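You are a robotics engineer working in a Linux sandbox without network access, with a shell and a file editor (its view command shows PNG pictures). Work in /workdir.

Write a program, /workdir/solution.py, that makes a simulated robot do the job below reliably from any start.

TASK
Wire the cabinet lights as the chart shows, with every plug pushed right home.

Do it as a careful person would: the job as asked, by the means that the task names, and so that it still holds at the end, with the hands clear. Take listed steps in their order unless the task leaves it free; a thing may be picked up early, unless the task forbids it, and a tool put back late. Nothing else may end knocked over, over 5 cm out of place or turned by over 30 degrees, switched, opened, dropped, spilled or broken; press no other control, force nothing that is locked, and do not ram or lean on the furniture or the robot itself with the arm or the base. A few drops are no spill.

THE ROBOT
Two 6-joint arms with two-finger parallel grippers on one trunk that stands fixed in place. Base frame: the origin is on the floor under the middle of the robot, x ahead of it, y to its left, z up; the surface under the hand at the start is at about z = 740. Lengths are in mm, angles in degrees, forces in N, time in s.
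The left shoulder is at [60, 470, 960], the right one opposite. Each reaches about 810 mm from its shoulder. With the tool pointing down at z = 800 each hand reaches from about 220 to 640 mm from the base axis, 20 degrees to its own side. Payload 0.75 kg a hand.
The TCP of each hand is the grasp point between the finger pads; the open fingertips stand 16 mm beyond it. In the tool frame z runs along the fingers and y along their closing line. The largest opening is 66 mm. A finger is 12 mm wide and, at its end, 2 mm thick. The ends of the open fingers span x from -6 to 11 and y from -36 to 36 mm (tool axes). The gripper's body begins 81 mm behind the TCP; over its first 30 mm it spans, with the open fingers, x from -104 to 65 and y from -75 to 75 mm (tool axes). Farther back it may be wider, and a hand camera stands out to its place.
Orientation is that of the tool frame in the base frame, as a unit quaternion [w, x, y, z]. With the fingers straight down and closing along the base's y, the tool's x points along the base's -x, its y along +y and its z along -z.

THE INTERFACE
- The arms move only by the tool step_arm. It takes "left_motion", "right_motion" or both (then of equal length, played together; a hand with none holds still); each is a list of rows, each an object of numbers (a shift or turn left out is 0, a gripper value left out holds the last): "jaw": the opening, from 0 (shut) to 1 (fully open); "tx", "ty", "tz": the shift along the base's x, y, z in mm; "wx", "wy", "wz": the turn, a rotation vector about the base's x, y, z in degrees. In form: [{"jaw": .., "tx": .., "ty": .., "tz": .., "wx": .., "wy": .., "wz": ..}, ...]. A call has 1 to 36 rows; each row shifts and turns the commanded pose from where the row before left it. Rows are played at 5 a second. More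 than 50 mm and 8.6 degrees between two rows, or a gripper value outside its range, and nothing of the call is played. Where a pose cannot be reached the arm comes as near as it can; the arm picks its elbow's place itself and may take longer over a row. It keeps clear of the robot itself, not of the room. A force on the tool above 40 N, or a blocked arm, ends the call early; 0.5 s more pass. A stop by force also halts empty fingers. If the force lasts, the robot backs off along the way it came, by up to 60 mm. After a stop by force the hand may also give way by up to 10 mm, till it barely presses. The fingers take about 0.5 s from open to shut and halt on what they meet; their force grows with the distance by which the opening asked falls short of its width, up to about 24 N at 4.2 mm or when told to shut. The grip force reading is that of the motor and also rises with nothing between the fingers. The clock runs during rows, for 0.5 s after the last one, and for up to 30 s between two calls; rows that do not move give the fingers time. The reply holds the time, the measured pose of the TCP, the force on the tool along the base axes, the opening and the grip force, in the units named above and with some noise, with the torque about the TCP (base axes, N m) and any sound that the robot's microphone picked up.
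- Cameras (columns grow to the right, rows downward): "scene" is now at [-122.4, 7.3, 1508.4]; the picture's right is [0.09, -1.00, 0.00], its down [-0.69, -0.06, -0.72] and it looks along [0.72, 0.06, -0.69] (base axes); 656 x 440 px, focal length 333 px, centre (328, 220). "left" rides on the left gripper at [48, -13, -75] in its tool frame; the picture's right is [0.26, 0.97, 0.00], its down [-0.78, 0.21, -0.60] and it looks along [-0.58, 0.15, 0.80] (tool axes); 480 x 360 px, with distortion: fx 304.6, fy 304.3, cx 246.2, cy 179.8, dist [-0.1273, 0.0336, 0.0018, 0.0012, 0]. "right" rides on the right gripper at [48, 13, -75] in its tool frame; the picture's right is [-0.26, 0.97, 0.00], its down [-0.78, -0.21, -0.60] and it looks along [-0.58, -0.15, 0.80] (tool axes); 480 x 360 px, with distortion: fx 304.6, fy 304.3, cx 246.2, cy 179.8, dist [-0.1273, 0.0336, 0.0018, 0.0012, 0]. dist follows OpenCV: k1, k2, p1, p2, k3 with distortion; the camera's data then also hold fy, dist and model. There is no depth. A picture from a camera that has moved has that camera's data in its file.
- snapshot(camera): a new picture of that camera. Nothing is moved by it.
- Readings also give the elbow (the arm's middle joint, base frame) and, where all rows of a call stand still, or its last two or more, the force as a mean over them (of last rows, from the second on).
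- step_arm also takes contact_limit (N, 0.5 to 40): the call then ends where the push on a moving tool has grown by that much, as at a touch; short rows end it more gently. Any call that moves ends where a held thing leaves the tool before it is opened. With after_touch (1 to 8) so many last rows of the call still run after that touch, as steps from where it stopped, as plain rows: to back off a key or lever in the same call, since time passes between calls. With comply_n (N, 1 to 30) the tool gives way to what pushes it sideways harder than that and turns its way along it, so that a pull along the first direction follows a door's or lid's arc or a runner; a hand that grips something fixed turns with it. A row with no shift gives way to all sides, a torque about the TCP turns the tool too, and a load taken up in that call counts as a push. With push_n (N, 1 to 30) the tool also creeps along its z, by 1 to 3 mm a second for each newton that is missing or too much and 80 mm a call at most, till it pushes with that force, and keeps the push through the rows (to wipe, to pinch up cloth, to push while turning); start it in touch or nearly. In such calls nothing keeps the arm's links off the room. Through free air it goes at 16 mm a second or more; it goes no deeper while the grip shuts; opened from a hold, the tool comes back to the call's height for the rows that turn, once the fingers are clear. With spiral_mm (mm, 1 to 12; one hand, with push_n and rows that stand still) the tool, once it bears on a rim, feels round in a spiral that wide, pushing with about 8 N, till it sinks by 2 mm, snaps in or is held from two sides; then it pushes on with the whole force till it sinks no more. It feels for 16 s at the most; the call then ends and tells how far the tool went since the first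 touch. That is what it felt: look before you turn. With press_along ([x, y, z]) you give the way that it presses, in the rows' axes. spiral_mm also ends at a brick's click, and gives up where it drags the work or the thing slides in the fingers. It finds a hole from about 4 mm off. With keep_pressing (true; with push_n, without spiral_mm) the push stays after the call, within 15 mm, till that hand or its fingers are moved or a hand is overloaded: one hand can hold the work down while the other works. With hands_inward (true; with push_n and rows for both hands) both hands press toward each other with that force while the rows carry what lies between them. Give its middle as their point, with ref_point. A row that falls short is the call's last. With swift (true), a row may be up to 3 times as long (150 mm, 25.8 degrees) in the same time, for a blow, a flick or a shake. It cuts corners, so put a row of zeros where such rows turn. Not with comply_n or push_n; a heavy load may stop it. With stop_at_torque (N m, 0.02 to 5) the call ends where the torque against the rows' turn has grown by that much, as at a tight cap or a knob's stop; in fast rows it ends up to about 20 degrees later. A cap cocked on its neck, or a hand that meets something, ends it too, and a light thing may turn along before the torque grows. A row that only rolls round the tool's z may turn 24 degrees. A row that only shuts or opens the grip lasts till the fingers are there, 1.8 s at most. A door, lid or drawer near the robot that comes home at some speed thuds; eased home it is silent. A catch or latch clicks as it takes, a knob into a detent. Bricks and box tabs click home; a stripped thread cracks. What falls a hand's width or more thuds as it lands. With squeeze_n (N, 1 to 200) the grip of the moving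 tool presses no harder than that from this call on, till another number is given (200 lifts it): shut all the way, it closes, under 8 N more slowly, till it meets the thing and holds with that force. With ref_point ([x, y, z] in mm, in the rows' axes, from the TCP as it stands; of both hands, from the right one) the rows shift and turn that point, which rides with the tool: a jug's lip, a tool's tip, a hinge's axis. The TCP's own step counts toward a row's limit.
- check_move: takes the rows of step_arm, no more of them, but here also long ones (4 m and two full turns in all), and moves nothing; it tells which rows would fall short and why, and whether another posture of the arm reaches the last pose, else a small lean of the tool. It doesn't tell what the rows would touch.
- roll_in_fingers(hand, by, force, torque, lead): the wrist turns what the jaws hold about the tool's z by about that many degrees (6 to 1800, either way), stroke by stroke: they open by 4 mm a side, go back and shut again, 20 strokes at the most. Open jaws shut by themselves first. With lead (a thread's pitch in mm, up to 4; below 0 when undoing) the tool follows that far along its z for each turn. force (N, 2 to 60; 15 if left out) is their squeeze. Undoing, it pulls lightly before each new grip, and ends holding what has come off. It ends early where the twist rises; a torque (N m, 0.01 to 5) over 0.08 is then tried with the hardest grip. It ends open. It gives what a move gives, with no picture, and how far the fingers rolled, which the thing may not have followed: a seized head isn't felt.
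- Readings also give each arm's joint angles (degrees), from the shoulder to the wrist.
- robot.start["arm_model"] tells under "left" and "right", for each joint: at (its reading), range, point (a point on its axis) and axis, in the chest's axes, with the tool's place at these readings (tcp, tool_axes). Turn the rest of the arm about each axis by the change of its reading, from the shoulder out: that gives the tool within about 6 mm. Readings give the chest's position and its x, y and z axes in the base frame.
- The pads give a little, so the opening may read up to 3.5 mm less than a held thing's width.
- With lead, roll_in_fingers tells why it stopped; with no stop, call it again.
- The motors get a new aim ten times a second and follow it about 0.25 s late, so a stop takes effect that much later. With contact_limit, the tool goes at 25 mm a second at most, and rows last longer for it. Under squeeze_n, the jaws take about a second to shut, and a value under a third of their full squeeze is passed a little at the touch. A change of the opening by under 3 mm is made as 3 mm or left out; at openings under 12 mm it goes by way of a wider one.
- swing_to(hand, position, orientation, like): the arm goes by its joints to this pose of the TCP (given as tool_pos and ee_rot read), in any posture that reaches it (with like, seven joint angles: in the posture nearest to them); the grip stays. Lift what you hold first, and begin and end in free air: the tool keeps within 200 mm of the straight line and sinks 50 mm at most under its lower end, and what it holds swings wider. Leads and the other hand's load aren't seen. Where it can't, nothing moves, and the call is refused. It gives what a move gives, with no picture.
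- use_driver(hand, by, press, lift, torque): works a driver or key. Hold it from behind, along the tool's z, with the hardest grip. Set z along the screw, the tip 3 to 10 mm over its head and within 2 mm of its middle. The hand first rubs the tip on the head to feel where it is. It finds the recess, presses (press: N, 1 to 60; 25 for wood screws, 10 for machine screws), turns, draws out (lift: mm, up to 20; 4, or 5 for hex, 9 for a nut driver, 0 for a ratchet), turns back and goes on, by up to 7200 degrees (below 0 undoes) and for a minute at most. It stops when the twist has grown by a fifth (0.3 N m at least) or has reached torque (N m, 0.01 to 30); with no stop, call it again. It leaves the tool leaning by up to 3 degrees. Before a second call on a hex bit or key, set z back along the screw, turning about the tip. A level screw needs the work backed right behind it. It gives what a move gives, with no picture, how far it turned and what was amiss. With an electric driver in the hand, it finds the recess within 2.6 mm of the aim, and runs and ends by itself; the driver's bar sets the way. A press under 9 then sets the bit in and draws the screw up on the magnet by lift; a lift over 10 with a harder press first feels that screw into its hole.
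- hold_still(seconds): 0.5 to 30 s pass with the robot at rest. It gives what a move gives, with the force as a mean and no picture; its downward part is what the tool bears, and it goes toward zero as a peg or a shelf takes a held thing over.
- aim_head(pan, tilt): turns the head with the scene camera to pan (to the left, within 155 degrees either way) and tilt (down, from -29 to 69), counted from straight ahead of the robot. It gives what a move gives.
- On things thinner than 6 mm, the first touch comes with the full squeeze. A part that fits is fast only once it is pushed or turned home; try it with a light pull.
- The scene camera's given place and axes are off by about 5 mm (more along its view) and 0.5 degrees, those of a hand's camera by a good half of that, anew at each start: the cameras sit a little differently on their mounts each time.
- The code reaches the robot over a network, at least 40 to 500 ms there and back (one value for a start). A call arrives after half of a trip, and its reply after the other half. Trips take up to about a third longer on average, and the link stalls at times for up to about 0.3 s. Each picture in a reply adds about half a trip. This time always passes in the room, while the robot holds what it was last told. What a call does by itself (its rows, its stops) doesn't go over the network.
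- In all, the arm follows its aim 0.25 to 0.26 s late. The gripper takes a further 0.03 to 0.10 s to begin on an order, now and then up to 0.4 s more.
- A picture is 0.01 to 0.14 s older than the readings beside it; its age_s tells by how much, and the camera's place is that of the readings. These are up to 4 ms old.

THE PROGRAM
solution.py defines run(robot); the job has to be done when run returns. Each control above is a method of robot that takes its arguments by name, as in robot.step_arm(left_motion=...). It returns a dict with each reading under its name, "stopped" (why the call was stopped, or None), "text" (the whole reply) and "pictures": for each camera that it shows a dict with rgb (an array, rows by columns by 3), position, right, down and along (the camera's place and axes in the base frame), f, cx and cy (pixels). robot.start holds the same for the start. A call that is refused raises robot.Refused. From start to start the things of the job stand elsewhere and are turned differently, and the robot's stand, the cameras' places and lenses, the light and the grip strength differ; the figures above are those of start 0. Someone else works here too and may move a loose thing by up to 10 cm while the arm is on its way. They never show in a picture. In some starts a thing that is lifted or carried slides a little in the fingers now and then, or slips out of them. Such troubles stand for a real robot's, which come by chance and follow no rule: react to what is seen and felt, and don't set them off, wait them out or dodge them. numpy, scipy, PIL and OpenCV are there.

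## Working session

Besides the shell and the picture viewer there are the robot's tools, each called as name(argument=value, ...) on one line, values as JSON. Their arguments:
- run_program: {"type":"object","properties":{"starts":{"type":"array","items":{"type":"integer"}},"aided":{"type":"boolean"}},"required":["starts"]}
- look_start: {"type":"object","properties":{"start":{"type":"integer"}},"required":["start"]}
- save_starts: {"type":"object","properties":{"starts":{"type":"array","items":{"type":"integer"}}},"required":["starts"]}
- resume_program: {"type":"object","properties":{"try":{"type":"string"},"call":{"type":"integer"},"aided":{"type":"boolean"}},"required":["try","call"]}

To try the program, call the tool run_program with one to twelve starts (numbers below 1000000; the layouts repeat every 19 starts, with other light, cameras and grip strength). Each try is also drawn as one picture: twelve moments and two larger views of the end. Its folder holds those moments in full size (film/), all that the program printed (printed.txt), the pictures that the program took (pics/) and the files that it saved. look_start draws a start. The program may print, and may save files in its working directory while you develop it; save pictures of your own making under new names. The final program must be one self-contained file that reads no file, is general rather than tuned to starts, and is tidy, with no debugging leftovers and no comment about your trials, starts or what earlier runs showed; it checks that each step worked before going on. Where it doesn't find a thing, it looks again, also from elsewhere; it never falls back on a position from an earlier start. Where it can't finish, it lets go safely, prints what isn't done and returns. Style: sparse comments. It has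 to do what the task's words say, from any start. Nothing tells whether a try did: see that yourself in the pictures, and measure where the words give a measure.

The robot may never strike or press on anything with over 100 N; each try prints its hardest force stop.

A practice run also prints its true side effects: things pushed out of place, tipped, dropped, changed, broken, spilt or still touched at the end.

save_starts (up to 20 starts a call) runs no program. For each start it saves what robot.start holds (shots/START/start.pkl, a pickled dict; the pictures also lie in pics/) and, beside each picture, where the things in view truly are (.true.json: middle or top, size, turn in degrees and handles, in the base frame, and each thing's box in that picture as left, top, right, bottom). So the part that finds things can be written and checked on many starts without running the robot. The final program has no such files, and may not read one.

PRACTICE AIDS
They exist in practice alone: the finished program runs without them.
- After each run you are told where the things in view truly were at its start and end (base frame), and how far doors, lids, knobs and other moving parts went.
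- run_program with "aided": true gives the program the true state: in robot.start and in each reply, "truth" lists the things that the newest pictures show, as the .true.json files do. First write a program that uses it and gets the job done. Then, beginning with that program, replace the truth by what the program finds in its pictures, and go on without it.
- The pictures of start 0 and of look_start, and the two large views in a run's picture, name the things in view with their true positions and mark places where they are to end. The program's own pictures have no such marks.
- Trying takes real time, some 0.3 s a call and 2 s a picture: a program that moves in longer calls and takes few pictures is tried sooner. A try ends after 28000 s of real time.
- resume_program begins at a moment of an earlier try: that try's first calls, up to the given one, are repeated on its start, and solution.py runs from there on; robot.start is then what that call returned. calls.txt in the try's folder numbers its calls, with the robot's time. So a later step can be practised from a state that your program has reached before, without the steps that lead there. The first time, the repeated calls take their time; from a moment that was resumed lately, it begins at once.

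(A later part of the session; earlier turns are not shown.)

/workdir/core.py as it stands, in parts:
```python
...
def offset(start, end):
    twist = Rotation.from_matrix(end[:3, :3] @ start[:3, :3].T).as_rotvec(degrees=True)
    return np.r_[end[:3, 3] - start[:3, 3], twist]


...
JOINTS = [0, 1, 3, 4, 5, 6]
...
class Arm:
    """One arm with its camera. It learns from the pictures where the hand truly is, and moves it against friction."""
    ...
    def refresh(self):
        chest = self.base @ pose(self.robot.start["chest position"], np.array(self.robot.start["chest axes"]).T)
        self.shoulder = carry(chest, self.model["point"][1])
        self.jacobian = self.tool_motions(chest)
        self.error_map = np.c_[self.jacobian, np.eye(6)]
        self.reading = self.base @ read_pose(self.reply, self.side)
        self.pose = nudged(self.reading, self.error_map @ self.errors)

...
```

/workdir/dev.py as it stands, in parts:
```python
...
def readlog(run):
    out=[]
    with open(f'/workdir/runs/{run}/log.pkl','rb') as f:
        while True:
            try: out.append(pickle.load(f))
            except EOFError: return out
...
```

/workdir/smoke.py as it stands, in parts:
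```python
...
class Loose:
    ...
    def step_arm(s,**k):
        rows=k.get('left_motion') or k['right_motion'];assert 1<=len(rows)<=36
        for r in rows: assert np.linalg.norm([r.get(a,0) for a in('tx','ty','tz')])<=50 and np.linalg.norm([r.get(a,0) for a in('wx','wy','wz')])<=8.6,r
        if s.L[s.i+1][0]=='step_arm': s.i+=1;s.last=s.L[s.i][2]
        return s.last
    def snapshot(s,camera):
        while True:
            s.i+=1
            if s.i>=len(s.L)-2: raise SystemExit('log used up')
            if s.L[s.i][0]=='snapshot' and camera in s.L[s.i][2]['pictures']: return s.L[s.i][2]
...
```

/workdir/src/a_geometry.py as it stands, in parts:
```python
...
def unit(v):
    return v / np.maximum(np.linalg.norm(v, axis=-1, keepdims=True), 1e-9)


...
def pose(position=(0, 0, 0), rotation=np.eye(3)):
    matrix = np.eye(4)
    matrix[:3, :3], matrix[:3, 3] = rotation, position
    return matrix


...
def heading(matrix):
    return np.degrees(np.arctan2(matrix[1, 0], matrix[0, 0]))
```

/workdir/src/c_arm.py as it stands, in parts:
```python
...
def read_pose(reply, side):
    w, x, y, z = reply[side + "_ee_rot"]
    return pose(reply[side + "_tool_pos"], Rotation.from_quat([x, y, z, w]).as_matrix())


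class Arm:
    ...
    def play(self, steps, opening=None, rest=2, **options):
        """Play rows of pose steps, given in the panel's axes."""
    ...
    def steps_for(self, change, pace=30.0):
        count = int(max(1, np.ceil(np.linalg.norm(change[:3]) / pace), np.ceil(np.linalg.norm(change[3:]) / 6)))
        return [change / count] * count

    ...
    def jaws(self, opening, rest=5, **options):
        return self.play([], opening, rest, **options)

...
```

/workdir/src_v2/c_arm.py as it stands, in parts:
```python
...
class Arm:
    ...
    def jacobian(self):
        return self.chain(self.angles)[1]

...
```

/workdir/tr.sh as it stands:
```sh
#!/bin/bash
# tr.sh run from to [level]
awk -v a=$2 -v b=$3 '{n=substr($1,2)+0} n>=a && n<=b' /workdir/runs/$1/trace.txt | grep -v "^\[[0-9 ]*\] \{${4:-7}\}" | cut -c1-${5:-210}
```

View /workdir/v/a.png

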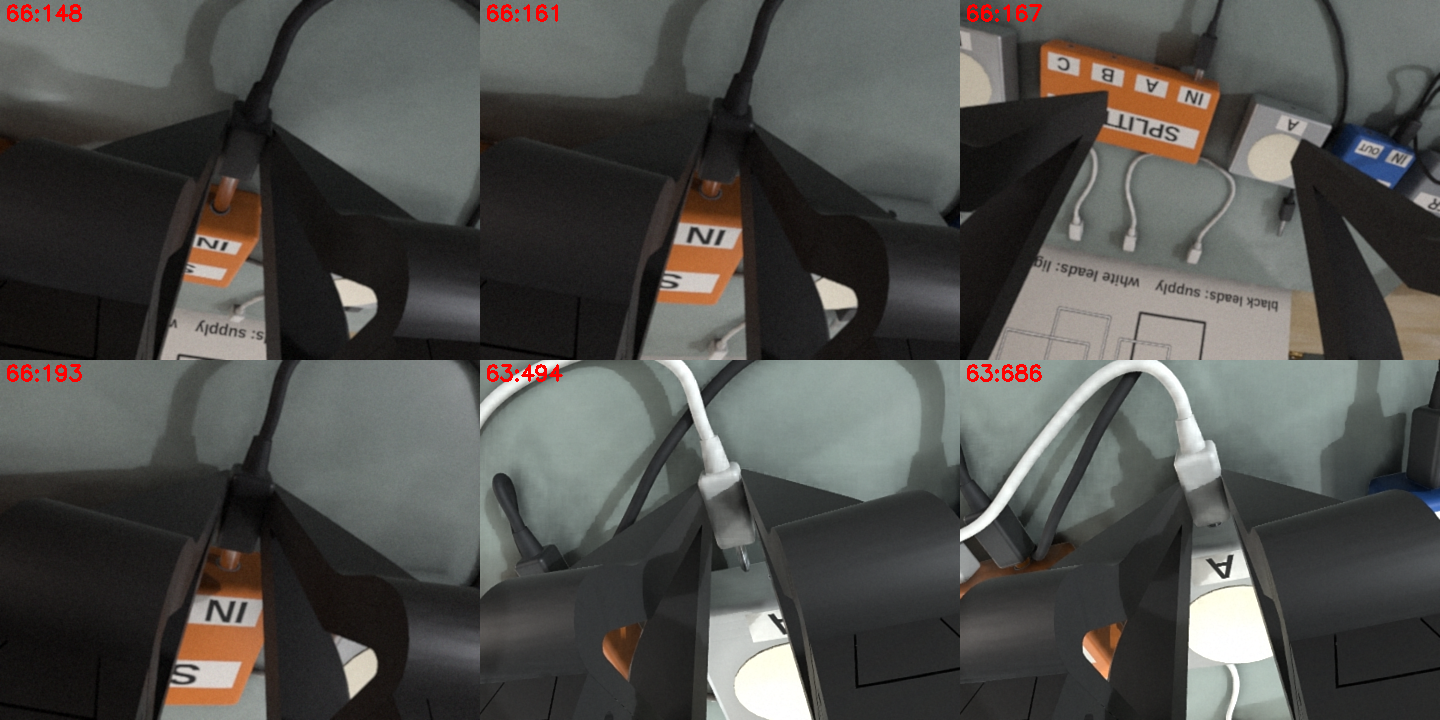

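```bash
cd /workdir && cat > fr.py <<'E'
import sys,numpy as np
from core import *
from dev import readlog
np.set_printoptions(precision=2,suppress=True,linewidth=200)
class R: pass
def arms(L):
    r=R();r.start=L[0][2];return {s:Arm(r,s,np.eye(4)) for s in('left','right')}
def jac(a,o):
    a.reply=o;a.refresh();J=a.jacobian.copy();J[:3]=np.degrees(J[:3])/1000;return J
def tau(a,o,key='_ft_force'):
    return jac(a,o).T@np.r_[o[a.side+key],o[a.side+'_moment']]*-1
if __name__=='__main__':
  for run in sys.argv[1:]:
    L=readlog(run);A=arms(L)
    for s,a in A.items():
        prev=None;D=[]
        for name,k,o in L:
            if name=='step_arm' and s+'_motion' in k:
                q=np.array(o[s+'_joint angles'])[JOINTS]
                if prev is not None and 'push_n' not in k and o[s+'_tool_pos'][2]>795 and len(k[s+'_motion'])<7:
                    D.append(np.r_[q-prev,tau(a,o)])
                prev=q
        D=np.array(D);out=[]
        for j in range(6):
            p,m=D[D[:,j]>0.5,6+j],D[D[:,j]<-0.5,6+j]
            out.append(f'{np.median(p):+.2f}({p.std():.2f}) {np.median(m):+.2f}({m.std():.2f})')
        print(run[9:],s[0],len(D),' | '.join(out))
E
python fr.py 014_start{57,58,59,60,63,66,71,74}
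```

```text
57 l 26 +0.18(0.27) +0.04(0.19) | +1.06(0.84) -0.26(0.94) | +2.43(0.86) -1.20(1.09) | +0.04(0.06) +0.01(0.11) | +0.16(0.17) +1.24(1.25) | -0.03(0.05) -0.05(0.03)
57 r 35 +0.89(0.00) +nan(nan) | -1.83(1.25) -0.61(1.44) | +1.67(1.21) -4.31(1.90) | +0.08(0.00) +0.12(0.15) | +1.02(2.76) -3.28(1.49) | +0.02(0.02) -0.03(0.02)
58 l 31 +0.10(0.45) -0.23(0.29) | +1.25(1.51) -1.89(1.22) | +1.80(0.92) -2.69(1.17) | +0.06(0.12) +0.06(0.15) | -0.58(1.25) +0.41(0.97) | -0.00(0.02) -0.00(0.04)
58 r 21 -0.43(0.56) +nan(nan) | -2.63(0.16) -0.29(1.71) | +2.84(1.91) -2.21(2.50) | +0.04(0.06) +0.01(0.00) | +1.58(2.70) +1.10(3.47) | +0.02(0.00) +0.00(0.01)
59 l 50 +0.08(0.40) -0.23(0.28) | -1.07(1.93) -1.14(1.21) | +2.93(0.88) -3.27(2.02) | -0.04(0.10) +0.01(0.15) | -1.19(2.45) +0.42(1.27) | -0.02(0.03) +0.01(0.04)
59 r 13 +0.42(0.34) -0.21(0.06) | -1.65(0.71) -1.76(1.14) | +2.66(0.34) -2.86(1.04) | +0.06(0.10) +0.21(0.22) | -0.35(1.38) +1.47(0.45) | +0.01(0.02) -0.01(0.01)
60 l 13 +0.31(0.06) -0.28(0.33) | +1.30(1.04) -1.96(0.99) | +1.19(0.65) -1.98(1.24) | -0.01(0.12) +0.05(0.10) | -0.06(1.03) +0.12(0.60) | -0.05(0.02) +0.00(0.03)
60 r 22 +0.12(0.31) -0.32(0.48) | -1.04(1.43) -0.28(1.06) | +2.62(0.51) -3.37(1.09) | +0.01(0.06) +0.07(0.19) | -0.28(1.05) +1.52(0.57) | -0.02(0.03) +0.01(0.03)
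63 l 98 +0.23(0.58) -0.04(0.23) | -0.52(1.13) -0.03(0.80) | +2.94(0.88) -2.92(1.20) | +0.01(0.10) +0.02(0.19) | -0.02(1.71) +1.64(1.97) | +0.00(0.03) -0.02(0.03)
63 r 141 +0.15(0.73) -0.08(0.40) | -0.97(1.82) +0.21(1.29) | +3.61(0.92) -3.50(1.75) | +0.03(0.19) +0.06(0.21) | -0.27(2.09) +1.94(2.38) | -0.00(0.03) +0.00(0.03)
66 l 37 +0.27(0.46) -0.09(0.19) | +0.34(1.29) -2.11(1.57) | +1.43(1.55) -1.72(1.68) | +0.01(0.09) -0.02(0.12) | +0.33(1.37) +0.08(1.63) | -0.00(0.03) -0.03(0.03)
66 r 42 -0.28(0.28) +nan(nan) | -2.53(0.65) +0.24(1.03) | +3.55(0.67) -3.55(1.93) | +0.06(0.17) -0.04(0.13) | -1.84(3.01) +3.06(0.74) | +0.02(0.02) -0.01(0.04)
71 l 27 +0.09(0.43) +0.04(0.22) | +0.30(0.91) -0.41(0.95) | +2.69(0.88) -2.20(1.12) | +0.08(0.13) -0.03(0.14) | +0.07(1.33) +0.08(1.63) | -0.01(0.03) -0.00(0.02)
71 r 44 -0.51(0.42) -0.79(0.64) | -2.28(1.00) +0.08(1.27) | +3.27(1.35) -3.19(1.43) | -0.04(0.14) +0.11(0.14) | -2.37(2.32) +3.08(0.69) | +0.02(0.02) +0.02(0.01)
74 l 66 -0.02(0.55) -0.21(0.32) | -1.04(1.84) +0.06(1.37) | +3.14(1.03) -3.86(1.63) | -0.02(0.10) +0.03(0.09) | -0.39(2.41) +0.40(2.13) | -0.02(0.03) +0.00(0.03)
74 r 6 -0.79(0.14) +nan(nan) | +nan(nan) +0.56(0.24) | +3.79(0.20) +nan(nan) | +nan(nan) +0.08(0.09) | +nan(nan) +3.34(0.08) | +0.02(0.03) +nan(nan)
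numpy/_core/fromnumeric.py:3860: RuntimeWarning: Mean of empty slice.
  return _methods._mean(a, axis=axis, dtype=dtype,
numpy/_core/_methods.py:144: RuntimeWarning: invalid value encountered in scalar divide
  ret = ret.dtype.type(ret / rcount)
numpy/_core/_methods.py:222: RuntimeWarning: Degrees of freedom <= 0 for slice
  ret = _var(a, axis=axis, dtype=dtype, out=out, ddof=ddof,
numpy/_core/_methods.py:180: RuntimeWarning: invalid value encountered in divide
  arrmean = um.true_divide(arrmean, div, out=arrmean,
numpy/_core/_methods.py:214: RuntimeWarning: invalid value encountered in scalar divide
  ret = ret.dtype.type(ret / rcount)
```

```bash
cd /workdir && python - <<'E'
from dev import readlog
import numpy as np
for run,ns in (('014_start66',list(range(143,163))+list(range(183,186))+[233,234]),('014_start58',list(range(158,164))+list(range(224,229))),('014_start60',[135,136])):
  L=readlog(run);print(run)
  for n in ns:
    name,k,o=L[n]
    if name=='snapshot': continue
    h='left' if 'left_motion' in k else 'right'
    from core import *
    P=read_pose(o,h)
    print(n,h[0],k.get('push_n'),o[h+'_ft_force'],o[h+'_moment'],o[h+'_tool_pos'],'h%.1f'%((heading(P))%360-180),'p%.1f'%np.degrees(np.arcsin(P[0,2])),'r%.1f'%np.degrees(np.arcsin(P[1,2])),round(o['time_s'],1),o[h+'_opening'])
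E
```

```text
014_start66
143 l None [-5.6, 9.8, 2.1] [-0.05, -0.07, -0.08] [345.3, 7.6, 779.7] h4.7 p11.7 r-0.7 240.2 12.0
145 l None [-3.9, 4.5, 3.0] [0.24, 0.18, 0.1] [348.1, 7.8, 780.1] h4.8 p12.0 r-0.8 242.2 12.0
147 l None [-4.9, 5.2, 4.3] [0.11, -0.1, 0.04] [348.6, 8.0, 779.9] h4.8 p12.0 r-0.8 244.2 12.0
149 l None [-7.6, 11.3, 1.6] [-0.18, -0.09, -0.03] [351.2, 7.3, 780.8] h4.9 p12.0 r-1.0 246.0 12.0
151 l 15 [-14.2, -0.2, 8.1] [0.35, 0.08, 0.21] [366.0, 6.0, 780.4] h4.3 p10.1 r-0.5 250.4 12.0
152 l 21 [1.4, -1.3, 6.1] [-0.13, -0.1, 0.0] [366.5, 5.6, 780.8] h3.8 p9.2 r-0.3 252.2 12.0
154 l 18 [3.3, -6.6, 6.8] [0.24, 0.17, 0.03] [366.5, 4.8, 781.2] h3.7 p7.4 r0.5 254.8 12.0
155 l 25 [4.5, -8.2, 5.7] [0.24, 0.15, 0.06] [366.6, 3.9, 781.6] h3.5 p5.7 r1.3 256.6 12.0
157 l 19 [5.8, -8.8, 5.8] [0.26, 0.19, 0.03] [367.0, 3.1, 781.6] h3.1 p4.1 r2.1 259.2 12.0
158 l 27 [6.3, -10.2, 6.2] [0.22, 0.21, 0.01] [367.3, 2.5, 781.8] h2.9 p2.3 r2.9 261.1 12.0
160 l 27 [7.2, -11.2, 5.4] [0.25, 0.21, 0.04] [367.3, 1.7, 782.2] h2.6 p0.6 r4.0 263.6 12.0
162 l 1 [-12.7, 17.8, -1.9] [-0.21, -0.05, 0.05] [367.3, 1.7, 782.5] h2.7 p0.5 r4.0 266.1 12.0
183 l 15 [-15.8, 1.3, 6.5] [0.07, -0.1, 0.13] [368.2, 1.8, 781.0] h2.5 p-3.2 r-1.6 302.9 12.0
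184 l 21 [7.0, -8.8, 7.6] [0.27, 0.31, -0.01] [368.1, 1.3, 781.7] h2.3 p-4.1 r-1.1 304.3 12.0
233 l 15 [-22.2, 8.7, 5.5] [-0.21, -0.14, 0.05] [371.3, 161.8, 781.4] h5.4 p-1.2 r-1.8 383.0 12.0
234 l 21 [-31.4, 11.5, 6.1] [-0.24, -0.27, 0.11] [381.8, 161.4, 782.0] h5.0 p-2.5 r-1.6 386.7 12.0
014_start58
159 l 15 [-18.8, 16.1, 5.0] [-0.11, 0.04, 0.13] [262.9, -8.7, 780.2] h-3.1 p3.9 r1.3 239.0 11.8
160 l 21 [-26.3, 14.2, 3.1] [-0.04, -0.02, 0.21] [265.3, -8.4, 780.6] h-3.5 p3.0 r1.4 242.6 11.8
162 l 18 [1.4, -4.0, 7.3] [-0.11, -0.16, 0.08] [266.1, -8.8, 780.5] h-3.5 p2.8 r1.6 247.8 11.8
163 l 25 [-28.2, 14.8, 4.8] [0.03, -0.28, 0.32] [276.0, -8.1, 780.8] h-4.0 p0.1 r2.2 251.3 12.2
224 l 15 [-21.5, 9.3, 3.3] [-0.07, 0.1, -0.11] [253.5, 153.9, 785.2] h-3.0 p-0.9 r2.0 339.7 11.8
225 l 21 [-26.0, 10.6, 5.2] [-0.03, 0.16, -0.03] [254.3, 153.5, 785.4] h-2.8 p-1.5 r2.3 343.2 11.8
227 l 18 [-25.1, 5.9, 6.9] [0.09, 0.23, -0.01] [254.7, 153.5, 785.5] h-2.7 p-1.7 r2.3 349.6 11.8
228 l 25 [-28.8, 10.9, 5.5] [-0.05, 0.17, 0.04] [277.2, 154.4, 787.9] h-2.8 p-1.9 r2.3 353.1 11.8
014_start60
136 l 15 [-18.9, 20.9, 3.3] [-0.13, -0.22, 0.06] [282.1, -50.1, 779.6] h0.1 p5.0 r2.8 192.0 11.8
```

```bash
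cd /workdir && cp solution.py /tmp/sol_keep.py && cat > solution.py <<'E'
import pickle, numpy as np
def run(robot):
    log=open('log.pkl','wb');pickle.dump(('start',{},robot.start),log)
    aim=np.zeros(3)
    def step(dx,dy,dz=0):
        aim[:]+=(dx,dy,dz)
        k=dict(left_motion=[dict(tx=float(dx),ty=float(dy),tz=float(dz))]+[dict(tx=0.0)]*3)
        o=robot.step_arm(**k);pickle.dump(('step_arm',k,o),log);log.flush()
        print(aim.round(1),o['left_tool_pos'],o['left_ft_force'],o.get('left_mean force'),o['left_moment'],'snap' in o['text'],bool(o['stopped']))
        return o
    for i in range(30):
        o=step(1.5,0)
        if o['left_ft_force'][0]<-22 or o['stopped']: break
    for i in range(14):
        o=step(0.7*(o['left_ft_force'][0]>-24),0.7)
        if 'snap' in o['text'] or o['stopped']: break
    for i in range(8):
        o=step(1,0.5)
        if o['stopped']: break
    o=robot.snapshot(camera='left')
    print([(t['name'],t['centre']) for t in o['truth'] if 'plug' in t['name'] or 'panel' in t['name']])
E
sed -n 149,153p runs/014_start66/calls.txt | cut -c1-200
```

```text
149 246.0 s step_arm
150 246.5 s snapshot
151 250.4 s step_arm
152 252.2 s step_arm
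153 252.6 s snapshot
```

resume_program(try="014_start66", call=150, aided=true)

```text
start 66: the program ran to its end; ended at 309 s after 37 calls; force stops 0; side effects: cl panel is still touched; cl black1 b is still touched; picture: runs/015_start66/film.png
truly, at the start (base frame, mm): black lead middle [513.0, 300.0, 761.0]; black plug middle [612.0, 340.0, 764.0], turned -90.0 degrees; black plug middle [612.0, 260.0, 764.0], turned -90.0 degrees; black lead middle [513.0, 155.0, 761.0]; black plug middle [612.0, 195.0, 764.0], turned -90.0 degrees; black plug middle [612.0, 115.0, 764.0], turned -90.0 degrees; white lead middle [513.0, 10.0, 761.0]; white plug middle [604.0, 50.0, 764.0], turned -90.0 degrees; white lead middle [513.0, -135.0, 761.0]; white plug middle [604.0, -95.0, 764.0], turned -90.0 degrees; white lead middle [513.0, -280.0, 761.0]; white plug middle [604.0, -240.0, 764.0], turned -90.0 degrees; white plug middle [604.0, -320.0, 764.0], turned -90.0 degrees; light panel middle [453.0, 10.0, 762.0], turned -90.0 degrees; rubber mallet middle [640.0, -573.0, 889.0], turned 90.0 degrees; orange t-shirt middle [488.0, 548.0, 784.0], its own corners (two of the hem, then the upper outer ends) [[480.0, 642.0, 743.0], [506.0, 538.0, 742.0], [359.0, 629.0, 752.0], [547.0, 617.0, 741.0]], the middle of its top edge [456.0, 438.0, 745.0], 12% lying open
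truly, at the end (base frame, mm): black lead middle [358.0, 219.0, 787.0]; black plug middle [388.0, 270.0, 771.0], turned 90.0 degrees; black plug middle [388.0, 192.0, 771.0], turned -90.0 degrees; black lead middle [362.0, 84.0, 762.0]; black plug middle [514.0, 132.0, 764.0], turned -77.0 degrees; black plug middle [370.0, -4.0, 770.0], turned -89.0 degrees; white lead middle [513.0, 10.0, 761.0]; white plug middle [605.0, 50.0, 764.0], turned -90.0 degrees; white plug middle [604.0, -30.0, 764.0], turned -90.0 degrees; white lead middle [513.0, -135.0, 761.0]; white lead middle [513.0, -280.0, 761.0]; white plug middle [604.0, -320.0, 764.0], turned -90.0 degrees; light panel middle [454.0, 10.0, 762.0], turned -90.0 degrees; wiring chart middle [760.0, 10.0, 873.0], turned -90.0 degrees; rubber mallet middle [640.0, -573.0, 889.0], turned 90.0 degrees
alse
[23.1  2.1  0. ] [358.4, 4.2, 779.5] [-20.3, 16.2, 13.0] [-19.88, 16.35, 12.96] [-0.02, -0.07, 0.23] False False
[23.8  2.8  0. ] [358.5, 4.2, 779.5] [-18.6, 13.7, 12.2] [-19.02, 13.3, 12.47] [0.03, -0.08, 0.28] False False
[24.5  3.5  0. ] [358.5, 4.2, 779.5] [-17.1, 10.1, 12.5] [-17.8, 10.47, 12.41] [0.16, -0.04, 0.32] False False
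[25.2  4.2  0. ] [358.6, 4.2, 779.5] [-14.2, 3.6, 12.5] [-14.45, 3.77, 13.53] [0.38, 0.11, 0.32] False False
[25.9  4.9  0. ] [358.6, 4.2, 779.4] [-16.3, 6.9, 12.6] [-17.03, 8.14, 12.7] [0.26, 0.04, 0.3] False False
[26.6  5.6  0. ] [358.7, 4.2, 779.4] [-16.7, 6.7, 11.4] [-16.44, 5.59, 12.05] [0.26, 0.03, 0.26] False False
[27.3  6.3  0. ] [358.8, 4.2, 779.4] [-16.7, 3.3, 12.5] [-15.83, 3.72, 13.19] [0.41, 0.12, 0.35] False False
[28.  7.  0.] [358.9, 4.2, 779.3] [-14.2, -0.4, 14.2] [-14.67, 0.36, 14.84] [0.38, 0.17, 0.27] False False
[28.7  7.7  0. ] [358.9, 4.3, 779.3] [-16.9, 4.3, 12.6] [-16.72, 3.65, 13.37] [0.36, 0.07, 0.28] False False
[29.4  8.4  0. ] [359.0, 4.6, 779.1] [-14.9, -0.4, 13.6] [-14.71, -1.11, 14.71] [0.39, 0.13, 0.29] False False
[30.1  9.1  0. ] [359.1, 4.7, 779.0] [-14.2, -2.9, 14.1] [-13.93, -2.93, 14.15] [0.35, 0.08, 0.29] False False
[30.8  9.8  0. ] [359.1, 4.8, 778.9] [-16.7, 1.9, 11.4] [-16.22, 1.57, 11.45] [0.3, 0.03, 0.28] False False
[31.8 10.3  0. ] [359.3, 4.9, 778.6] [-16.2, 0.4, 11.9] [-16.37, -0.1, 11.96] [0.35, 0.09, 0.22] False False
[32.8 10.8  0. ] [359.5, 5.2, 778.5] [-18.2, 3.2, 8.7] [-17.51, 2.45, 9.03] [0.16, 0.02, 0.21] False False
[33.8 11.3  0. ] [359.6, 5.2, 778.5] [-17.2, 2.1, 10.3] [-17.92, 2.01, 10.66] [0.27, 0.1, 0.17] False False
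[34.8 11.8  0. ] [359.7, 5.2, 778.5] [-17.8, -0.4, 10.2] [-17.5, 0.07, 11.38] [0.32, 0.09, 0.23] False False
[35.8 12.3  0. ] [359.7, 5.2, 778.5] [-21.0, 6.0, 11.3] [-20.47, 5.03, 10.09] [0.1, 0.04, 0.18] False False
[36.8 12.8  0. ] [359.8, 5.2, 778.5] [-20.8, 3.2, 11.1] [-19.81, 2.88, 10.85] [0.17, 0.01, 0.2] False False
[37.8 13.3  0. ] [359.8, 5.1, 778.5] [-23.2, 8.2, 9.7] [-23.35, 8.2, 10.22] [-0.02, -0.05, 0.21] False False
[38.8 13.8  0. ] [360.0, 5.2, 778.4] [-23.0, 6.5, 11.4] [-22.73, 5.8, 11.02] [0.04, -0.03, 0.19] False False
[('black plug', [388.0, 192.0, 771.0]), ('black plug', [514.0, 132.0, 764.0]), ('black plug', [370.0, -4.0, 770.0]), ('white plug', [605.0, 50.0, 764.0]), ('white plug', [605.0, -95.0, 764.0]), ('white plug', [605.0, -240.0, 764.0]), ('white plug', [604.0, -320.0, 764.0]), ('light panel', [454.0, 10.0, 762.0])]
```

```bash
cd /workdir && head -18 runs/015_start66/printed.txt; python - <<'E'
from dev import readlog
from core import *
L=readlog('015_start66')
for name,k,o in L[::3]:
    P=read_pose(o,'left');print(o['left_joint angles'],'h%.1f'%((heading(P))%360-180),'p%.1f'%np.degrees(np.arcsin(P[0,2])),'r%.1f'%np.degrees(np.arcsin(P[1,2])))
E
```

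```text
[1.5 0.  0. ] [353.6, 7.4, 780.8] [-5.6, 11.0, 2.0] [-6.28, 10.75, 1.57] [-0.21, -0.12, -0.04] False False
[3. 0. 0.] [356.1, 7.2, 780.5] [-7.4, 11.3, 2.6] [-7.12, 12.22, 1.98] [-0.2, -0.17, -0.02] False False
[4.5 0.  0. ] [356.2, 7.1, 780.5] [-6.6, 9.5, 2.1] [-7.0, 10.44, 2.35] [-0.19, -0.21, 0.0] False False
[6. 0. 0.] [356.4, 7.0, 780.5] [-8.4, 12.4, 2.5] [-8.72, 12.8, 2.85] [-0.19, -0.15, 0.06] False False
[7.5 0.  0. ] [356.7, 6.9, 780.7] [-9.6, 14.2, 3.5] [-10.01, 13.91, 3.92] [-0.18, -0.2, 0.07] False False
[9. 0. 0.] [357.0, 6.6, 780.7] [-10.6, 14.6, 4.5] [-11.14, 14.98, 4.9] [-0.19, -0.25, 0.12] False False
[10.5  0.   0. ] [357.6, 6.3, 780.8] [-11.1, 13.7, 5.5] [-11.66, 13.84, 6.0] [-0.07, -0.2, 0.15] False False
[12.  0.  0.] [357.7, 6.2, 780.7] [-14.3, 17.0, 4.7] [-13.44, 16.17, 5.76] [-0.19, -0.24, 0.08] False False
[13.5  0.   0. ] [357.8, 6.0, 780.7] [-15.4, 17.8, 7.1] [-14.71, 17.35, 6.34] [-0.22, -0.24, 0.1] False False
[15.  0.  0.] [357.8, 5.5, 780.5] [-16.5, 17.9, 6.6] [-15.98, 18.1, 7.15] [-0.2, -0.29, 0.1] False False
[16.5  0.   0. ] [357.9, 5.2, 780.3] [-14.8, 15.3, 7.9] [-17.76, 20.02, 7.88] [-0.04, -0.21, 0.19] False False
[18.  0.  0.] [358.0, 5.1, 780.2] [-18.5, 18.5, 8.6] [-17.68, 19.04, 8.46] [-0.19, -0.25, 0.18] False False
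[19.5  0.   0. ] [358.0, 4.8, 779.9] [-20.9, 22.1, 9.4] [-20.29, 21.8, 9.58] [-0.19, -0.26, 0.21] False False
[21.  0.  0.] [358.1, 4.3, 779.5] [-22.8, 24.6, 11.6] [-22.56, 23.97, 10.32] [-0.21, -0.24, 0.24] False False
[21.7  0.7  0. ] [358.2, 4.3, 779.4] [-21.5, 19.5, 12.1] [-20.99, 19.5, 11.86] [-0.11, -0.16, 0.27] False False
[22.4  1.4  0. ] [358.4, 4.2, 779.5] [-20.1, 16.7, 12.9] [-20.17, 16.97, 12.91] [-0.03, -0.11, 0.26] False False
[23.1  2.1  0. ] [358.4, 4.2, 779.5] [-20.3, 16.2, 13.0] [-19.88, 16.35, 12.96] [-0.02, -0.07, 0.23] False False
[23.8  2.8  0. ] [358.5, 4.2, 779.5] [-18.6, 13.7, 12.2] [-19.02, 13.3, 12.47] [0.03, -0.08, 0.28] False False
[61.4, 47.0, 0.0, 71.9, -12.2, 55.0, 72.5] h4.9 p12.0 r-1.0
[61.0, 47.7, 0.0, 70.5, -12.1, 55.9, 72.1] h5.0 p11.9 r-0.6
[60.9, 48.0, 0.0, 69.8, -11.9, 56.5, 72.0] h5.2 p11.7 r-0.5
[60.8, 48.4, 0.0, 69.1, -11.5, 57.1, 71.6] h5.2 p11.4 r-0.4
[60.7, 48.7, 0.0, 68.4, -11.1, 57.7, 71.3] h5.2 p10.9 r-0.3
[60.6, 49.2, 0.0, 67.5, -10.7, 58.4, 71.0] h5.3 p10.6 r-0.1
[60.6, 49.3, 0.0, 67.4, -10.5, 58.5, 70.7] h5.2 p10.5 r-0.1
[60.5, 49.3, 0.0, 67.4, -10.4, 58.4, 70.4] h5.1 p10.3 r-0.2
[60.4, 49.2, 0.0, 67.5, -10.2, 58.3, 70.0] h4.7 p10.2 r-0.4
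[60.4, 49.1, 0.0, 67.9, -10.1, 57.8, 69.8] h4.6 p10.2 r-0.6
[60.2, 49.0, 0.0, 68.1, -10.0, 57.7, 69.0] h4.0 p10.2 r-0.7
[60.2, 49.0, 0.0, 68.1, -9.8, 57.6, 68.9] h4.0 p10.1 r-0.8
[60.0, 49.0, 0.0, 68.0, -9.5, 57.6, 68.5] h3.9 p9.9 r-0.9
```

```bash
cd /workdir && python - <<'E'
from dev import readlog
from core import *
from fr import *
L0=readlog('014_start66');a=arms(L0)['left']
L=readlog('015_start66')
aim=np.zeros(6);rows=[]
P0=None
for name,k,o in L[1:]:
    r=k['left_motion'][0];aim[:3]+=(r['tx'],r['ty'],r['tz'])
    J=jac(a,o);P=read_pose(o,'left')
    if P0 is None: P0=P;q0=a.angles
    d=aim-offset(P0,P)
    dq=np.linalg.solve(a.jacobian,d)
    W=-np.r_[o['left_mean force'],o['left_moment']]
    rows.append(np.r_[dq,J.T@W,W])
R_=np.array(rows)
for r in R_[::2]: print(r[:6],r[6:12])
for j in range(6):
    s=slice(1,14);print(j,np.polyfit(R_[s,j],R_[s,6+j],1)*[57.3,1],np.polyfit(R_[:,j],R_[:,6+j],1)*[57.3,1],np.corrcoef(R_[:,j],R_[:,6+j])[0,1])
# reading as linear map of joint deflections
A=np.c_[R_[:,:6],np.ones(len(R_))];c=np.linalg.lstsq(A,R_[:,12:],rcond=None)[0];print(c.T,(A@c-R_[:,12:]).std(0))
E
```

```text
[-0.14  0.14 -0.27  0.04  0.11 -0.19] [ 0.21 -1.13 -3.53 -0.19 -2.17 -0.  ]
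[-0.24 -0.21  0.38  0.08 -0.7  -0.43] [-0.15 -0.69 -3.28 -0.22 -2.15 -0.04]
[-0.49 -0.01  0.01  0.14 -0.61 -0.97] [-0.43 -0.65 -4.35 -0.43 -3.02 -0.1 ]
[-0.68 -0.09  0.23 -0.02 -1.07 -1.03] [-1.15  0.27 -4.08 -0.61 -3.22 -0.16]
[-0.89  0.07 -0.06 -0.23 -1.04 -1.14] [-1.56 -0.22 -5.34 -0.83 -3.94 -0.14]
[-1.12 -0.05  0.14 -0.5  -1.5  -1.2 ] [-2.11 -0.23 -6.32 -1.05 -4.85 -0.2 ]
[-1.34  0.06 -0.15 -0.72 -1.45 -1.32] [-2.74  0.36 -6.59 -1.29 -5.2  -0.24]
[-1.53 -0.13  0.16 -0.9  -1.79 -1.5 ] [-3.68  1.81 -5.47 -1.56 -4.94 -0.29]
[-1.68 -0.29  0.51 -1.04 -2.03 -1.44] [-4.15  2.87 -4.19 -1.59 -4.38 -0.23]
[-1.82 -0.36  0.66 -1.21 -2.07 -1.49] [-4.83  3.5  -2.49 -1.68 -3.34 -0.29]
[-2.01 -0.48  0.88 -1.2  -2.19 -1.56] [-5.2   3.97 -1.74 -1.73 -2.96 -0.25]
[-2.16 -0.62  1.18 -1.33 -2.39 -1.38] [-5.91  4.88 -0.3  -1.86 -2.23 -0.27]
[-2.33 -0.65  1.2  -1.36 -2.31 -1.43] [-6.41  4.97 -0.31 -1.95 -2.21 -0.21]
[-2.46 -0.58  1.01 -1.44 -1.98 -1.44] [-7.07  6.69  2.27 -1.98 -0.76 -0.22]
[-2.61 -0.65  1.07 -1.56 -2.01 -1.07] [-7.43  4.81  0.41 -2.18 -1.5  -0.16]
[-2.84 -0.57  0.87 -1.39 -1.88 -1.29] [-7.56  3.67 -0.78 -2.32 -1.97 -0.12]
[-3.01 -0.52  0.79 -1.56 -1.81 -1.38] [-7.83  2.82 -2.06 -2.54 -2.56 -0.16]
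[-3.15 -0.5   0.77 -1.84 -1.81 -1.26] [-8.18  2.28 -3.28 -2.74 -3.24 -0.21]
0 [143.65   0.65] [173.24   0.89] 0.9939120825362401
1 [168.87  -0.12] [-456.31   -0.17] -0.8709996845324464
2 [188.35  -5.4 ] [280.18  -5.38] 0.8806360399406872
3 [65.08 -0.48] [67.69 -0.43] 0.9818434760963192
4 [150.61  -0.99] [-18.71  -3.5 ] -0.16400458418107292
5 [11.18  0.05] [11.06  0.05] 0.892558707304896
[[ -3.11 -18.11 -21.08   0.14  -8.29   2.09   5.6 ]
 [ -2.12  31.28  37.78  -4.22  14.13  -4.63 -10.64]
 [ -3.53  -5.9   -4.73   6.95   0.72   5.61  -0.73]
 [  0.05  -1.51  -1.24   0.06  -0.05   0.06   0.26]
 [ -0.05  -0.16  -0.39   0.16  -0.11   0.06   0.17]
 [ -0.11  -0.03  -0.08   0.14   0.02   0.2    0.07]] [1.16 2.22 0.82 0.08 0.05 0.02]
```

```bash
cd /workdir && python - <<'E'
from dev import readlog
from core import *
from fr import *
L0=readlog('014_start66');a=arms(L0)['left']
o=L0[149][2];J=jac(a,o)
for k in ([165,600,500,70,150,30],[165,1000,900,70,150,30],[165,400,400,70,150,30],[165,300,300,70,100,30]):
    C=J@np.diag(1/np.array(k))@J.T
    print(k);print(C[:3,:3]*1000);print(np.linalg.inv(C[:3,:3]*1000));print(np.degrees(C[3:,0]))
E
cat > mkexp.py <<'E'
import sys,json
from dev import readlog
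run,body=sys.argv[1:3]
s=readlog(run)[0][2]
open('solution.py','w').write(open('core.py').read()+f"\nMODEL={json.loads(json.dumps(s['arm_model']))!r}\n"+open(body).read())
E
```

```text
[165, 600, 500, 70, 150, 30]
[[ 1.71  0.74  0.24]
 [ 0.74  1.02 -0.31]
 [ 0.24 -0.31  0.68]]
[[ 1.26 -1.22 -1.02]
 [-1.22  2.33  1.52]
 [-1.02  1.52  2.55]]
[ 0.   -0.12  0.1 ]
[165, 1000, 900, 70, 150, 30]
[[ 1.68  0.79  0.17]
 [ 0.79  0.92 -0.18]
 [ 0.17 -0.18  0.4 ]]
[[ 1.39 -1.42 -1.22]
 [-1.42  2.64  1.77]
 [-1.22  1.77  3.77]]
[ 0.01 -0.11  0.1 ]
[165, 400, 400, 70, 150, 30]
[[ 1.73  0.7   0.31]
 [ 0.7   1.08 -0.42]
 [ 0.31 -0.42  0.96]]
[[ 1.18 -1.1  -0.86]
 [-1.1   2.15  1.3 ]
 [-0.86  1.3   1.88]]
[-0.01 -0.12  0.1 ]
[165, 300, 300, 70, 100, 30]
[[ 1.78  0.61  0.39]
 [ 0.61  1.29 -0.58]
 [ 0.39 -0.58  1.28]]
[[ 0.94 -0.71 -0.61]
 [-0.71  1.51  0.9 ]
 [-0.61  0.9   1.37]]
[-0.03 -0.13  0.09]
```

```bash
cd /workdir && cat > exp6.py <<'E'
import pickle
np.set_printoptions(precision=1,suppress=True,linewidth=200)
def run(robot):
    side=SIDE
    robot.start['arm_model']=MODEL
    arm=Arm(robot,side,np.eye(4))
    def F(): return np.array(arm.reply.get(side+'_mean force') or arm.reply[side+'_ft_force'])
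    def C():
        J=arm.jacobian*np.r_[[np.degrees(1)/1000]*3,1,1,1][:,None]
        return (J/np.array([165,350,350,70,130,30]))@J[:3].T*np.r_[[1000]*3,[np.degrees(1)]*3][:,None]
    drag=np.array(DRAG);ax=unit(np.cross(arm.pose[:3,2],arm.pose[:3,1])*[1,1,0]);ax*=np.sign(ax[0])
    for i in range(30):
        load=drag-F();push=load@ax
        goal=min(max(push,0)+3.5,28)
        o=arm.play([C()@(goal*ax-load)],rest=2)
        print(i,'%.0f'%goal,drag-F(),o[side+'_tool_pos'],o[side+'_moment'],'p%.1f'%np.degrees(np.arcsin(arm.pose[0,2])),'snap' in o['text'],bool(o['stopped']),round(o['time_s'],1))
        if 'snap' in o['text']: break
    for i in range(3):
        o=arm.play(arm.steps_for(C()@F(),15),rest=2);print(F(),o[side+'_tool_pos'])
    o=arm.jaws(25,3);print(F(),o[side+'_tool_pos'])
    o=robot.snapshot(camera=side)
E
(echo "SIDE='left';DRAG=(-6.5,11,2)"; cat exp6.py) > /tmp/e.py; python mkexp.py 014_start66 /tmp/e.py
```

```text
(no output)
```

resume_program(try="014_start66", call=150, aided=true)

```text
start 66: the program ran to its end; ended at 276 s after 18 calls; force stops 0; side effects: cl panel is still touched; picture: runs/016_start66/film.png
truly, at the start (base frame, mm): black lead middle [513.0, 300.0, 761.0]; black plug middle [612.0, 340.0, 764.0], turned -90.0 degrees; black plug middle [612.0, 260.0, 764.0], turned -90.0 degrees; black lead middle [513.0, 155.0, 761.0]; black plug middle [612.0, 195.0, 764.0], turned -90.0 degrees; black plug middle [612.0, 115.0, 764.0], turned -90.0 degrees; white lead middle [513.0, 10.0, 761.0]; white plug middle [604.0, 50.0, 764.0], turned -90.0 degrees; white lead middle [513.0, -135.0, 761.0]; white plug middle [604.0, -95.0, 764.0], turned -90.0 degrees; white lead middle [513.0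, -280.0, 761.0]; white plug middle [604.0, -240.0, 764.0], turned -90.0 degrees; white plug middle [604.0, -320.0, 764.0], turned -90.0 degrees; light panel middle [453.0, 10.0, 762.0], turned -90.0 degrees; rubber mallet middle [640.0, -573.0, 889.0], turned 90.0 degrees; orange t-shirt middle [488.0, 548.0, 784.0], its own corners (two of the hem, then the upper outer ends) [[480.0, 642.0, 743.0], [506.0, 538.0, 742.0], [359.0, 629.0, 752.0], [547.0, 617.0, 741.0]], the middle of its top edge [456.0, 438.0, 745.0], 12% lying open
truly, at the end (base frame, mm): black lead middle [358.0, 219.0, 787.0]; black plug middle [387.0, 271.0, 771.0], turned 90.0 degrees; black plug middle [387.0, 192.0, 771.0], turned -90.0 degrees; black lead middle [366.0, 83.0, 762.0]; black plug middle [514.0, 132.0, 764.0], turned -77.0 degrees; black plug middle [387.0, -3.0, 771.0], turned -90.0 degrees; white lead middle [513.0, 10.0, 761.0]; white plug middle [604.0, 50.0, 764.0], turned -90.0 degrees; white plug middle [604.0, -30.0, 764.0], turned -90.0 degrees; white lead middle [513.0, -135.0, 761.0]; white plug middle [604.0, -95.0, 764.0], turned -90.0 degrees; white lead middle [513.0, -280.0, 761.0]; white plug middle [604.0, -240.0, 764.0], turned -90.0 degrees; white plug middle [604.0, -320.0, 764.0], turned -90.0 degrees; light panel middle [453.0, 10.0, 762.0], turned -90.0 degrees; wiring chart middle [760.0, 10.0, 873.0], turned -90.0 degrees
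0 4 [-0.9  4.7  1.5] [354.5, 7.9, 780.8] [-0.1, 0.12, -0.05] p12.1 False False 248.1
1 4 [-0.   5.6 -1.4] [357.9, 7.0, 780.0] [0.24, 0.05, 0.2] p12.2 False False 249.8
2 4 [ 2.7  3.2 -0.5] [358.0, 6.8, 780.0] [0.27, 0.11, 0.21] p12.2 False False 251.4
3 6 [ 5.4  0.6 -0.4] [358.5, 6.4, 780.2] [0.35, 0.23, 0.3] p12.2 False False 252.9
4 9 [ 7.8 -0.8  1.4] [362.5, 6.6, 780.2] [0.09, 0.33, 0.2] p12.5 False False 254.5
5 11 [12.  -3.9  2.9] [364.2, 6.7, 780.4] [-0.39, 0.24, 0.05] p12.6 False False 256.2
6 15 [ 7.8 12.   0.5] [365.9, 7.3, 780.1] [0.09, 0.37, 0.04] p12.8 False False 257.6
7 12 [18.1 -8.5  0.3] [366.2, 7.1, 780.1] [-0.28, 0.0, -0.05] p13.0 False False 259.2
8 21 [15.7  8.3  0. ] [367.2, 7.2, 780.2] [-0.09, 0.35, 0.07] p13.0 False False 260.8
9 20 [21.5 -3.7  0.3] [369.4, 7.4, 779.9] [-0.15, 0.5, 0.09] p13.2 False False 262.5
10 25 [17.2  7.1  3.2] [374.8, 8.1, 780.0] [-0.18, 0.43, -0.07] p13.8 False False 264.0
11 21 [20.7  2.   2.2] [375.2, 8.1, 779.9] [-0.16, 0.35, -0.04] p13.9 False False 265.5
12 24 [23.5  1.4 -0.8] [377.8, 7.9, 779.7] [-0.43, 0.39, -0.05] p14.0 True False 267.4
[  6.6 -19.7   3.9] [377.2, 8.6, 779.8]
[-7.3 15.2 -2.5] [377.1, 7.8, 780.1]
[  5.5 -11.1   1. ] [376.9, 8.5, 779.8]
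[ 2.  -4.   0.4] [376.6, 10.5, 779.3]
```

```bash
cd /workdir && sed -i 's/\[165,350,350,70,130,30\]/[170,900,800,75,160,40]/' exp6.py && (echo "SIDE='left';DRAG=(-6.5,11,2)"; cat exp6.py) > /tmp/e.py; python mkexp.py 014_start66 /tmp/e.py
```

```text
(no output)
```

resume_program(try="014_start66", call=150)

```text
start 66: the program ran to its end; ended at 275 s after 18 calls; force stops 0; side effects: cl panel is still touched; picture: runs/017_start66/film.png
truly, at the start (base frame, mm): black lead middle [513.0, 300.0, 761.0]; black plug middle [612.0, 340.0, 764.0], turned -90.0 degrees; black plug middle [612.0, 260.0, 764.0], turned -90.0 degrees; black lead middle [513.0, 155.0, 761.0]; black plug middle [612.0, 195.0, 764.0], turned -90.0 degrees; black plug middle [612.0, 115.0, 764.0], turned -90.0 degrees; white lead middle [513.0, 10.0, 761.0]; white plug middle [604.0, 50.0, 764.0], turned -90.0 degrees; white lead middle [513.0, -135.0, 761.0]; white plug middle [604.0, -95.0, 764.0], turned -90.0 degrees; white lead middle [513.0, -280.0, 761.0]; white plug middle [604.0, -240.0, 764.0], turned -90.0 degrees; white plug middle [604.0, -320.0, 764.0], turned -90.0 degrees; light panel middle [453.0, 10.0, 762.0], turned -90.0 degrees; rubber mallet middle [640.0, -573.0, 889.0], turned 90.0 degrees; orange t-shirt middle [488.0, 548.0, 784.0], its own corners (two of the hem, then the upper outer ends) [[480.0, 642.0, 743.0], [506.0, 538.0, 742.0], [359.0, 629.0, 752.0], [547.0, 617.0, 741.0]], the middle of its top edge [456.0, 438.0, 745.0], 12% lying open
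truly, at the end (base frame, mm): black lead middle [358.0, 219.0, 787.0]; black plug middle [387.0, 271.0, 771.0], turned 90.0 degrees; black plug middle [387.0, 192.0, 771.0], turned -90.0 degrees; black lead middle [366.0, 84.0, 762.0]; black plug middle [514.0, 132.0, 764.0], turned -77.0 degrees; black plug middle [387.0, -3.0, 771.0], turned -90.0 degrees; white lead middle [513.0, 10.0, 761.0]; white plug middle [604.0, 50.0, 764.0], turned -90.0 degrees; white plug middle [604.0, -30.0, 764.0], turned -90.0 degrees; white lead middle [513.0, -135.0, 761.0]; white plug middle [604.0, -95.0, 764.0], turned -90.0 degrees; white lead middle [513.0, -280.0, 761.0]; white plug middle [604.0, -240.0, 764.0], turned -90.0 degrees; white plug middle [604.0, -320.0, 764.0], turned -90.0 degrees; light panel middle [453.0, 10.0, 762.0], turned -90.0 degrees; wiring chart middle [760.0, 10.0, 873.0], turned -90.0 degrees
0 4 [0.4 1.9 0.9] [354.6, 7.8, 780.9] [-0.16, -0.08, -0.1] p11.9 False False 248.2
1 4 [2.  1.8 1.5] [356.7, 7.7, 780.6] [-0.29, -0.02, -0.16] p12.0 False False 249.7
2 6 [-2.  13.5 -0.8] [358.4, 7.3, 780.3] [0.18, 0.16, 0.08] p12.2 False False 251.5
3 4 [ 1.3  4.5 -2. ] [358.6, 6.9, 780.1] [0.27, 0.29, 0.31] p12.2 False False 253.3
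4 5 [ 6.1 -1.4 -2.9] [358.7, 6.7, 780.0] [0.21, 0.24, 0.38] p12.2 False False 254.9
5 9 [ 7.  -0.6  1.6] [363.4, 7.1, 780.4] [0.11, 0.49, 0.17] p12.6 False False 256.3
6 10 [6.1 7.3 0.2] [364.7, 7.2, 780.1] [0.2, 0.25, 0.15] p12.7 False False 257.8
7 10 [ 9.8  1.7 -1.5] [364.9, 7.1, 780.1] [0.23, 0.28, 0.19] p12.8 False False 259.3
8 13 [14.4 -1.6 -1.7] [365.1, 7.0, 780.0] [-0.11, 0.31, 0.1] p12.9 False False 260.8
9 18 [15.4  3.1 -0.5] [366.2, 7.0, 779.9] [0.08, 0.43, 0.2] p13.1 False False 262.5
10 19 [24.  -8.1 -0.1] [366.8, 7.1, 779.7] [-0.39, 0.15, -0.01] p13.1 False False 264.0
11 27 [20.3  4.   2.5] [370.2, 8.0, 779.6] [0.01, 0.61, 0.08] p13.7 False False 265.5
12 24 [21.7  1.6  2.8] [376.5, 8.4, 779.6] [-0.22, 0.35, -0.08] p14.1 True False 266.9
[ -0.5 -10.   -0.8] [376.6, 8.8, 779.8]
[ 3.8 -5.  -0.3] [376.5, 8.7, 779.8]
[ 1.1 -0.2 -1.4] [376.4, 8.6, 779.8]
[ 0.6 -0.6 -0.2] [376.4, 8.5, 779.8]
```

```bash
cd /workdir && ls shots | tr '\n' ' '; python - <<'E'
import pickle,glob,numpy as np
from dev import readlog
for r in ('014_start57','014_start58','014_start59','014_start60','014_start63','014_start66','014_start71','014_start74'):
    s=readlog(r)[0][2];c=[t['centre'] for t in s['truth'] if t['name']=='light panel']
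    print(r,s['arm_model']['left']['point'][1],s['arm_model']['right']['point'][1],s['chest position'],c)
for n in range(19):
    try: s=pickle.load(open(f'shots/{n}/start.pkl','rb'))
    except Exception as e: continue
    print(n,s['arm_model']['left']['point'][1],s['arm_model']['right']['point'][1],s['chest position'])
E
./tr.sh 014_start74 414 440 3 200
```

```text
0 1 10 11 12 13 14 15 16 17 18 2 3 4 5 6 7 8 9 014_start57 [60.0, 470.0, 0.0] [60.0, -470.0, 0.0] [0.0, 0.0, 959.8] [[403.0, 60.0, 762.0]]
014_start58 [60.0, 470.0, 0.0] [60.0, -470.0, 0.0] [0.1, 0.0, 960.1] [[353.0, 10.0, 762.0]]
014_start59 [60.0, 470.0, 0.0] [60.0, -470.0, 0.0] [-0.1, 0.1, 960.0] [[353.0, 60.0, 762.0]]
014_start60 [60.0, 470.0, 0.0] [60.0, -470.0, 0.0] [0.0, 0.0, 960.1] [[353.0, -40.0, 762.0]]
014_start63 [60.0, 470.0, 0.0] [60.0, -470.0, 0.0] [-0.2, -0.2, 959.9] [[443.0, -27.0, 762.0]]
014_start66 [60.0, 470.0, 0.0] [60.0, -470.0, 0.0] [-0.0, -0.1, 959.9] [[453.0, 10.0, 762.0]]
014_start71 [60.0, 470.0, 0.0] [60.0, -470.0, 0.0] [-0.2, 0.1, 959.8] [[448.0, 131.0, 762.0]]
014_start74 [60.0, 470.0, 0.0] [60.0, -470.0, 0.0] [0.0, -0.1, 960.0] [[453.0, 160.0, 762.0]]
0 [60.0, 470.0, 0.0] [60.0, -470.0, 0.0] [-0.2, 0.1, 960.1]
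1 [60.0, 470.0, 0.0] [60.0, -470.0, 0.0] [-0.0, -0.2, 960.1]
2 [60.0, 470.0, 0.0] [60.0, -470.0, 0.0] [-0.1, 0.1, 960.0]
3 [60.0, 470.0, 0.0] [60.0, -470.0, 0.0] [-0.1, 0.0, 960.0]
4 [60.0, 470.0, 0.0] [60.0, -470.0, 0.0] [-0.0, 0.0, 960.0]
5 [60.0, 470.0, 0.0] [60.0, -470.0, 0.0] [0.0, -0.1, 960.0]
6 [60.0, 470.0, 0.0] [60.0, -470.0, 0.0] [0.0, 0.2, 960.1]
7 [60.0, 470.0, 0.0] [60.0, -470.0, 0.0] [0.2, -0.1, 960.0]
8 [60.0, 470.0, 0.0] [60.0, -470.0, 0.0] [0.1, 0.1, 960.0]
9 [60.0, 470.0, 0.0] [60.0, -470.0, 0.0] [0.1, -0.1, 959.9]
10 [60.0, 470.0, 0.0] [60.0, -470.0, 0.0] [0.1, 0.1, 960.0]
11 [60.0, 470.0, 0.0] [60.0, -470.0, 0.0] [0.1, 0.1, 959.9]
12 [60.0, 470.0, 0.0] [60.0, -470.0, 0.0] [-0.0, -0.2, 960.0]
13 [60.0, 470.0, 0.0] [60.0, -470.0, 0.0] [0.1, -0.2, 959.9]
14 [60.0, 470.0, 0.0] [60.0, -470.0, 0.0] [-0.1, 0.0, 960.0]
15 [60.0, 470.0, 0.0] [60.0, -470.0, 0.0] [0.1, 0.0, 960.0]
16 [60.0, 470.0, 0.0] [60.0, -470.0, 0.0] [0.0, 0.1, 959.9]
17 [60.0, 470.0, 0.0] [60.0, -470.0, 0.0] [-0.1, -0.1, 960.0]
18 [60.0, 470.0, 0.0] [60.0, -470.0, 0.0] [0.0, 0.1, 960.2]
[414 609] HOME splitter B
[417 615] plugs 0.0 [ 171.  -195.5    6.5] h-38 d-0 0.92 64 [];
[417 615] FIND ('white', ['lamp B'], 'splitter B') [ 171.  -195.5    6.5] h-38 d-0 lamp B
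[428 630] grasp left False 11.9 p34 share 0.84 [-1.7 -0.6 12.8] [ 166.5 -195.6    8. ] h-37 d3 | err [-1.9  2.2  0.9] true d0
[432 638] set_down done
[435 646] plugs 0.0 [ 116.2 -225.2    6.5] h-66 d-0 0.95 12 []; [ 209.2 -259.7    6.5] h-1 d-0 0.89 52 []; [ 209.6 -338.8    6.5] h0 d0 0.82 12 [];
[435 646] plugs 24.6 [   8.5 -323.7   34.9] h-93 d16 0.60 61 [];
[435 646] plugs -18.0 [ 290.7 -114.6  -11.5] h89 d0 0.50 21 []; [ 290.2 -175.3  -10.5] h71 d23 0.52 7 [];
[437 655] plugs 0.0 [ 115.6 -226.1    6.5] h-66 d0 0.95 21 []; [ 208.1 -261.     6.5] h-2 d0 0.87 79 [2]; [ 208.5 -340.     6.5] h0 d0 0.82 79 [1];
[437 655] plugs 24.6
[437 655] plugs -18.0
[439 661] plugs 0.0 [ 115.9 -225.5    6.5] h-66 d-0 0.92 18 []; [ 208.5 -260.     6.5] h0 d-0 0.84 34 [];
[439 661] FIND ('white', ['lamp B'], 'splitter B') [ 116.2 -225.2    6.5] h-66 d-0 lamp B
```

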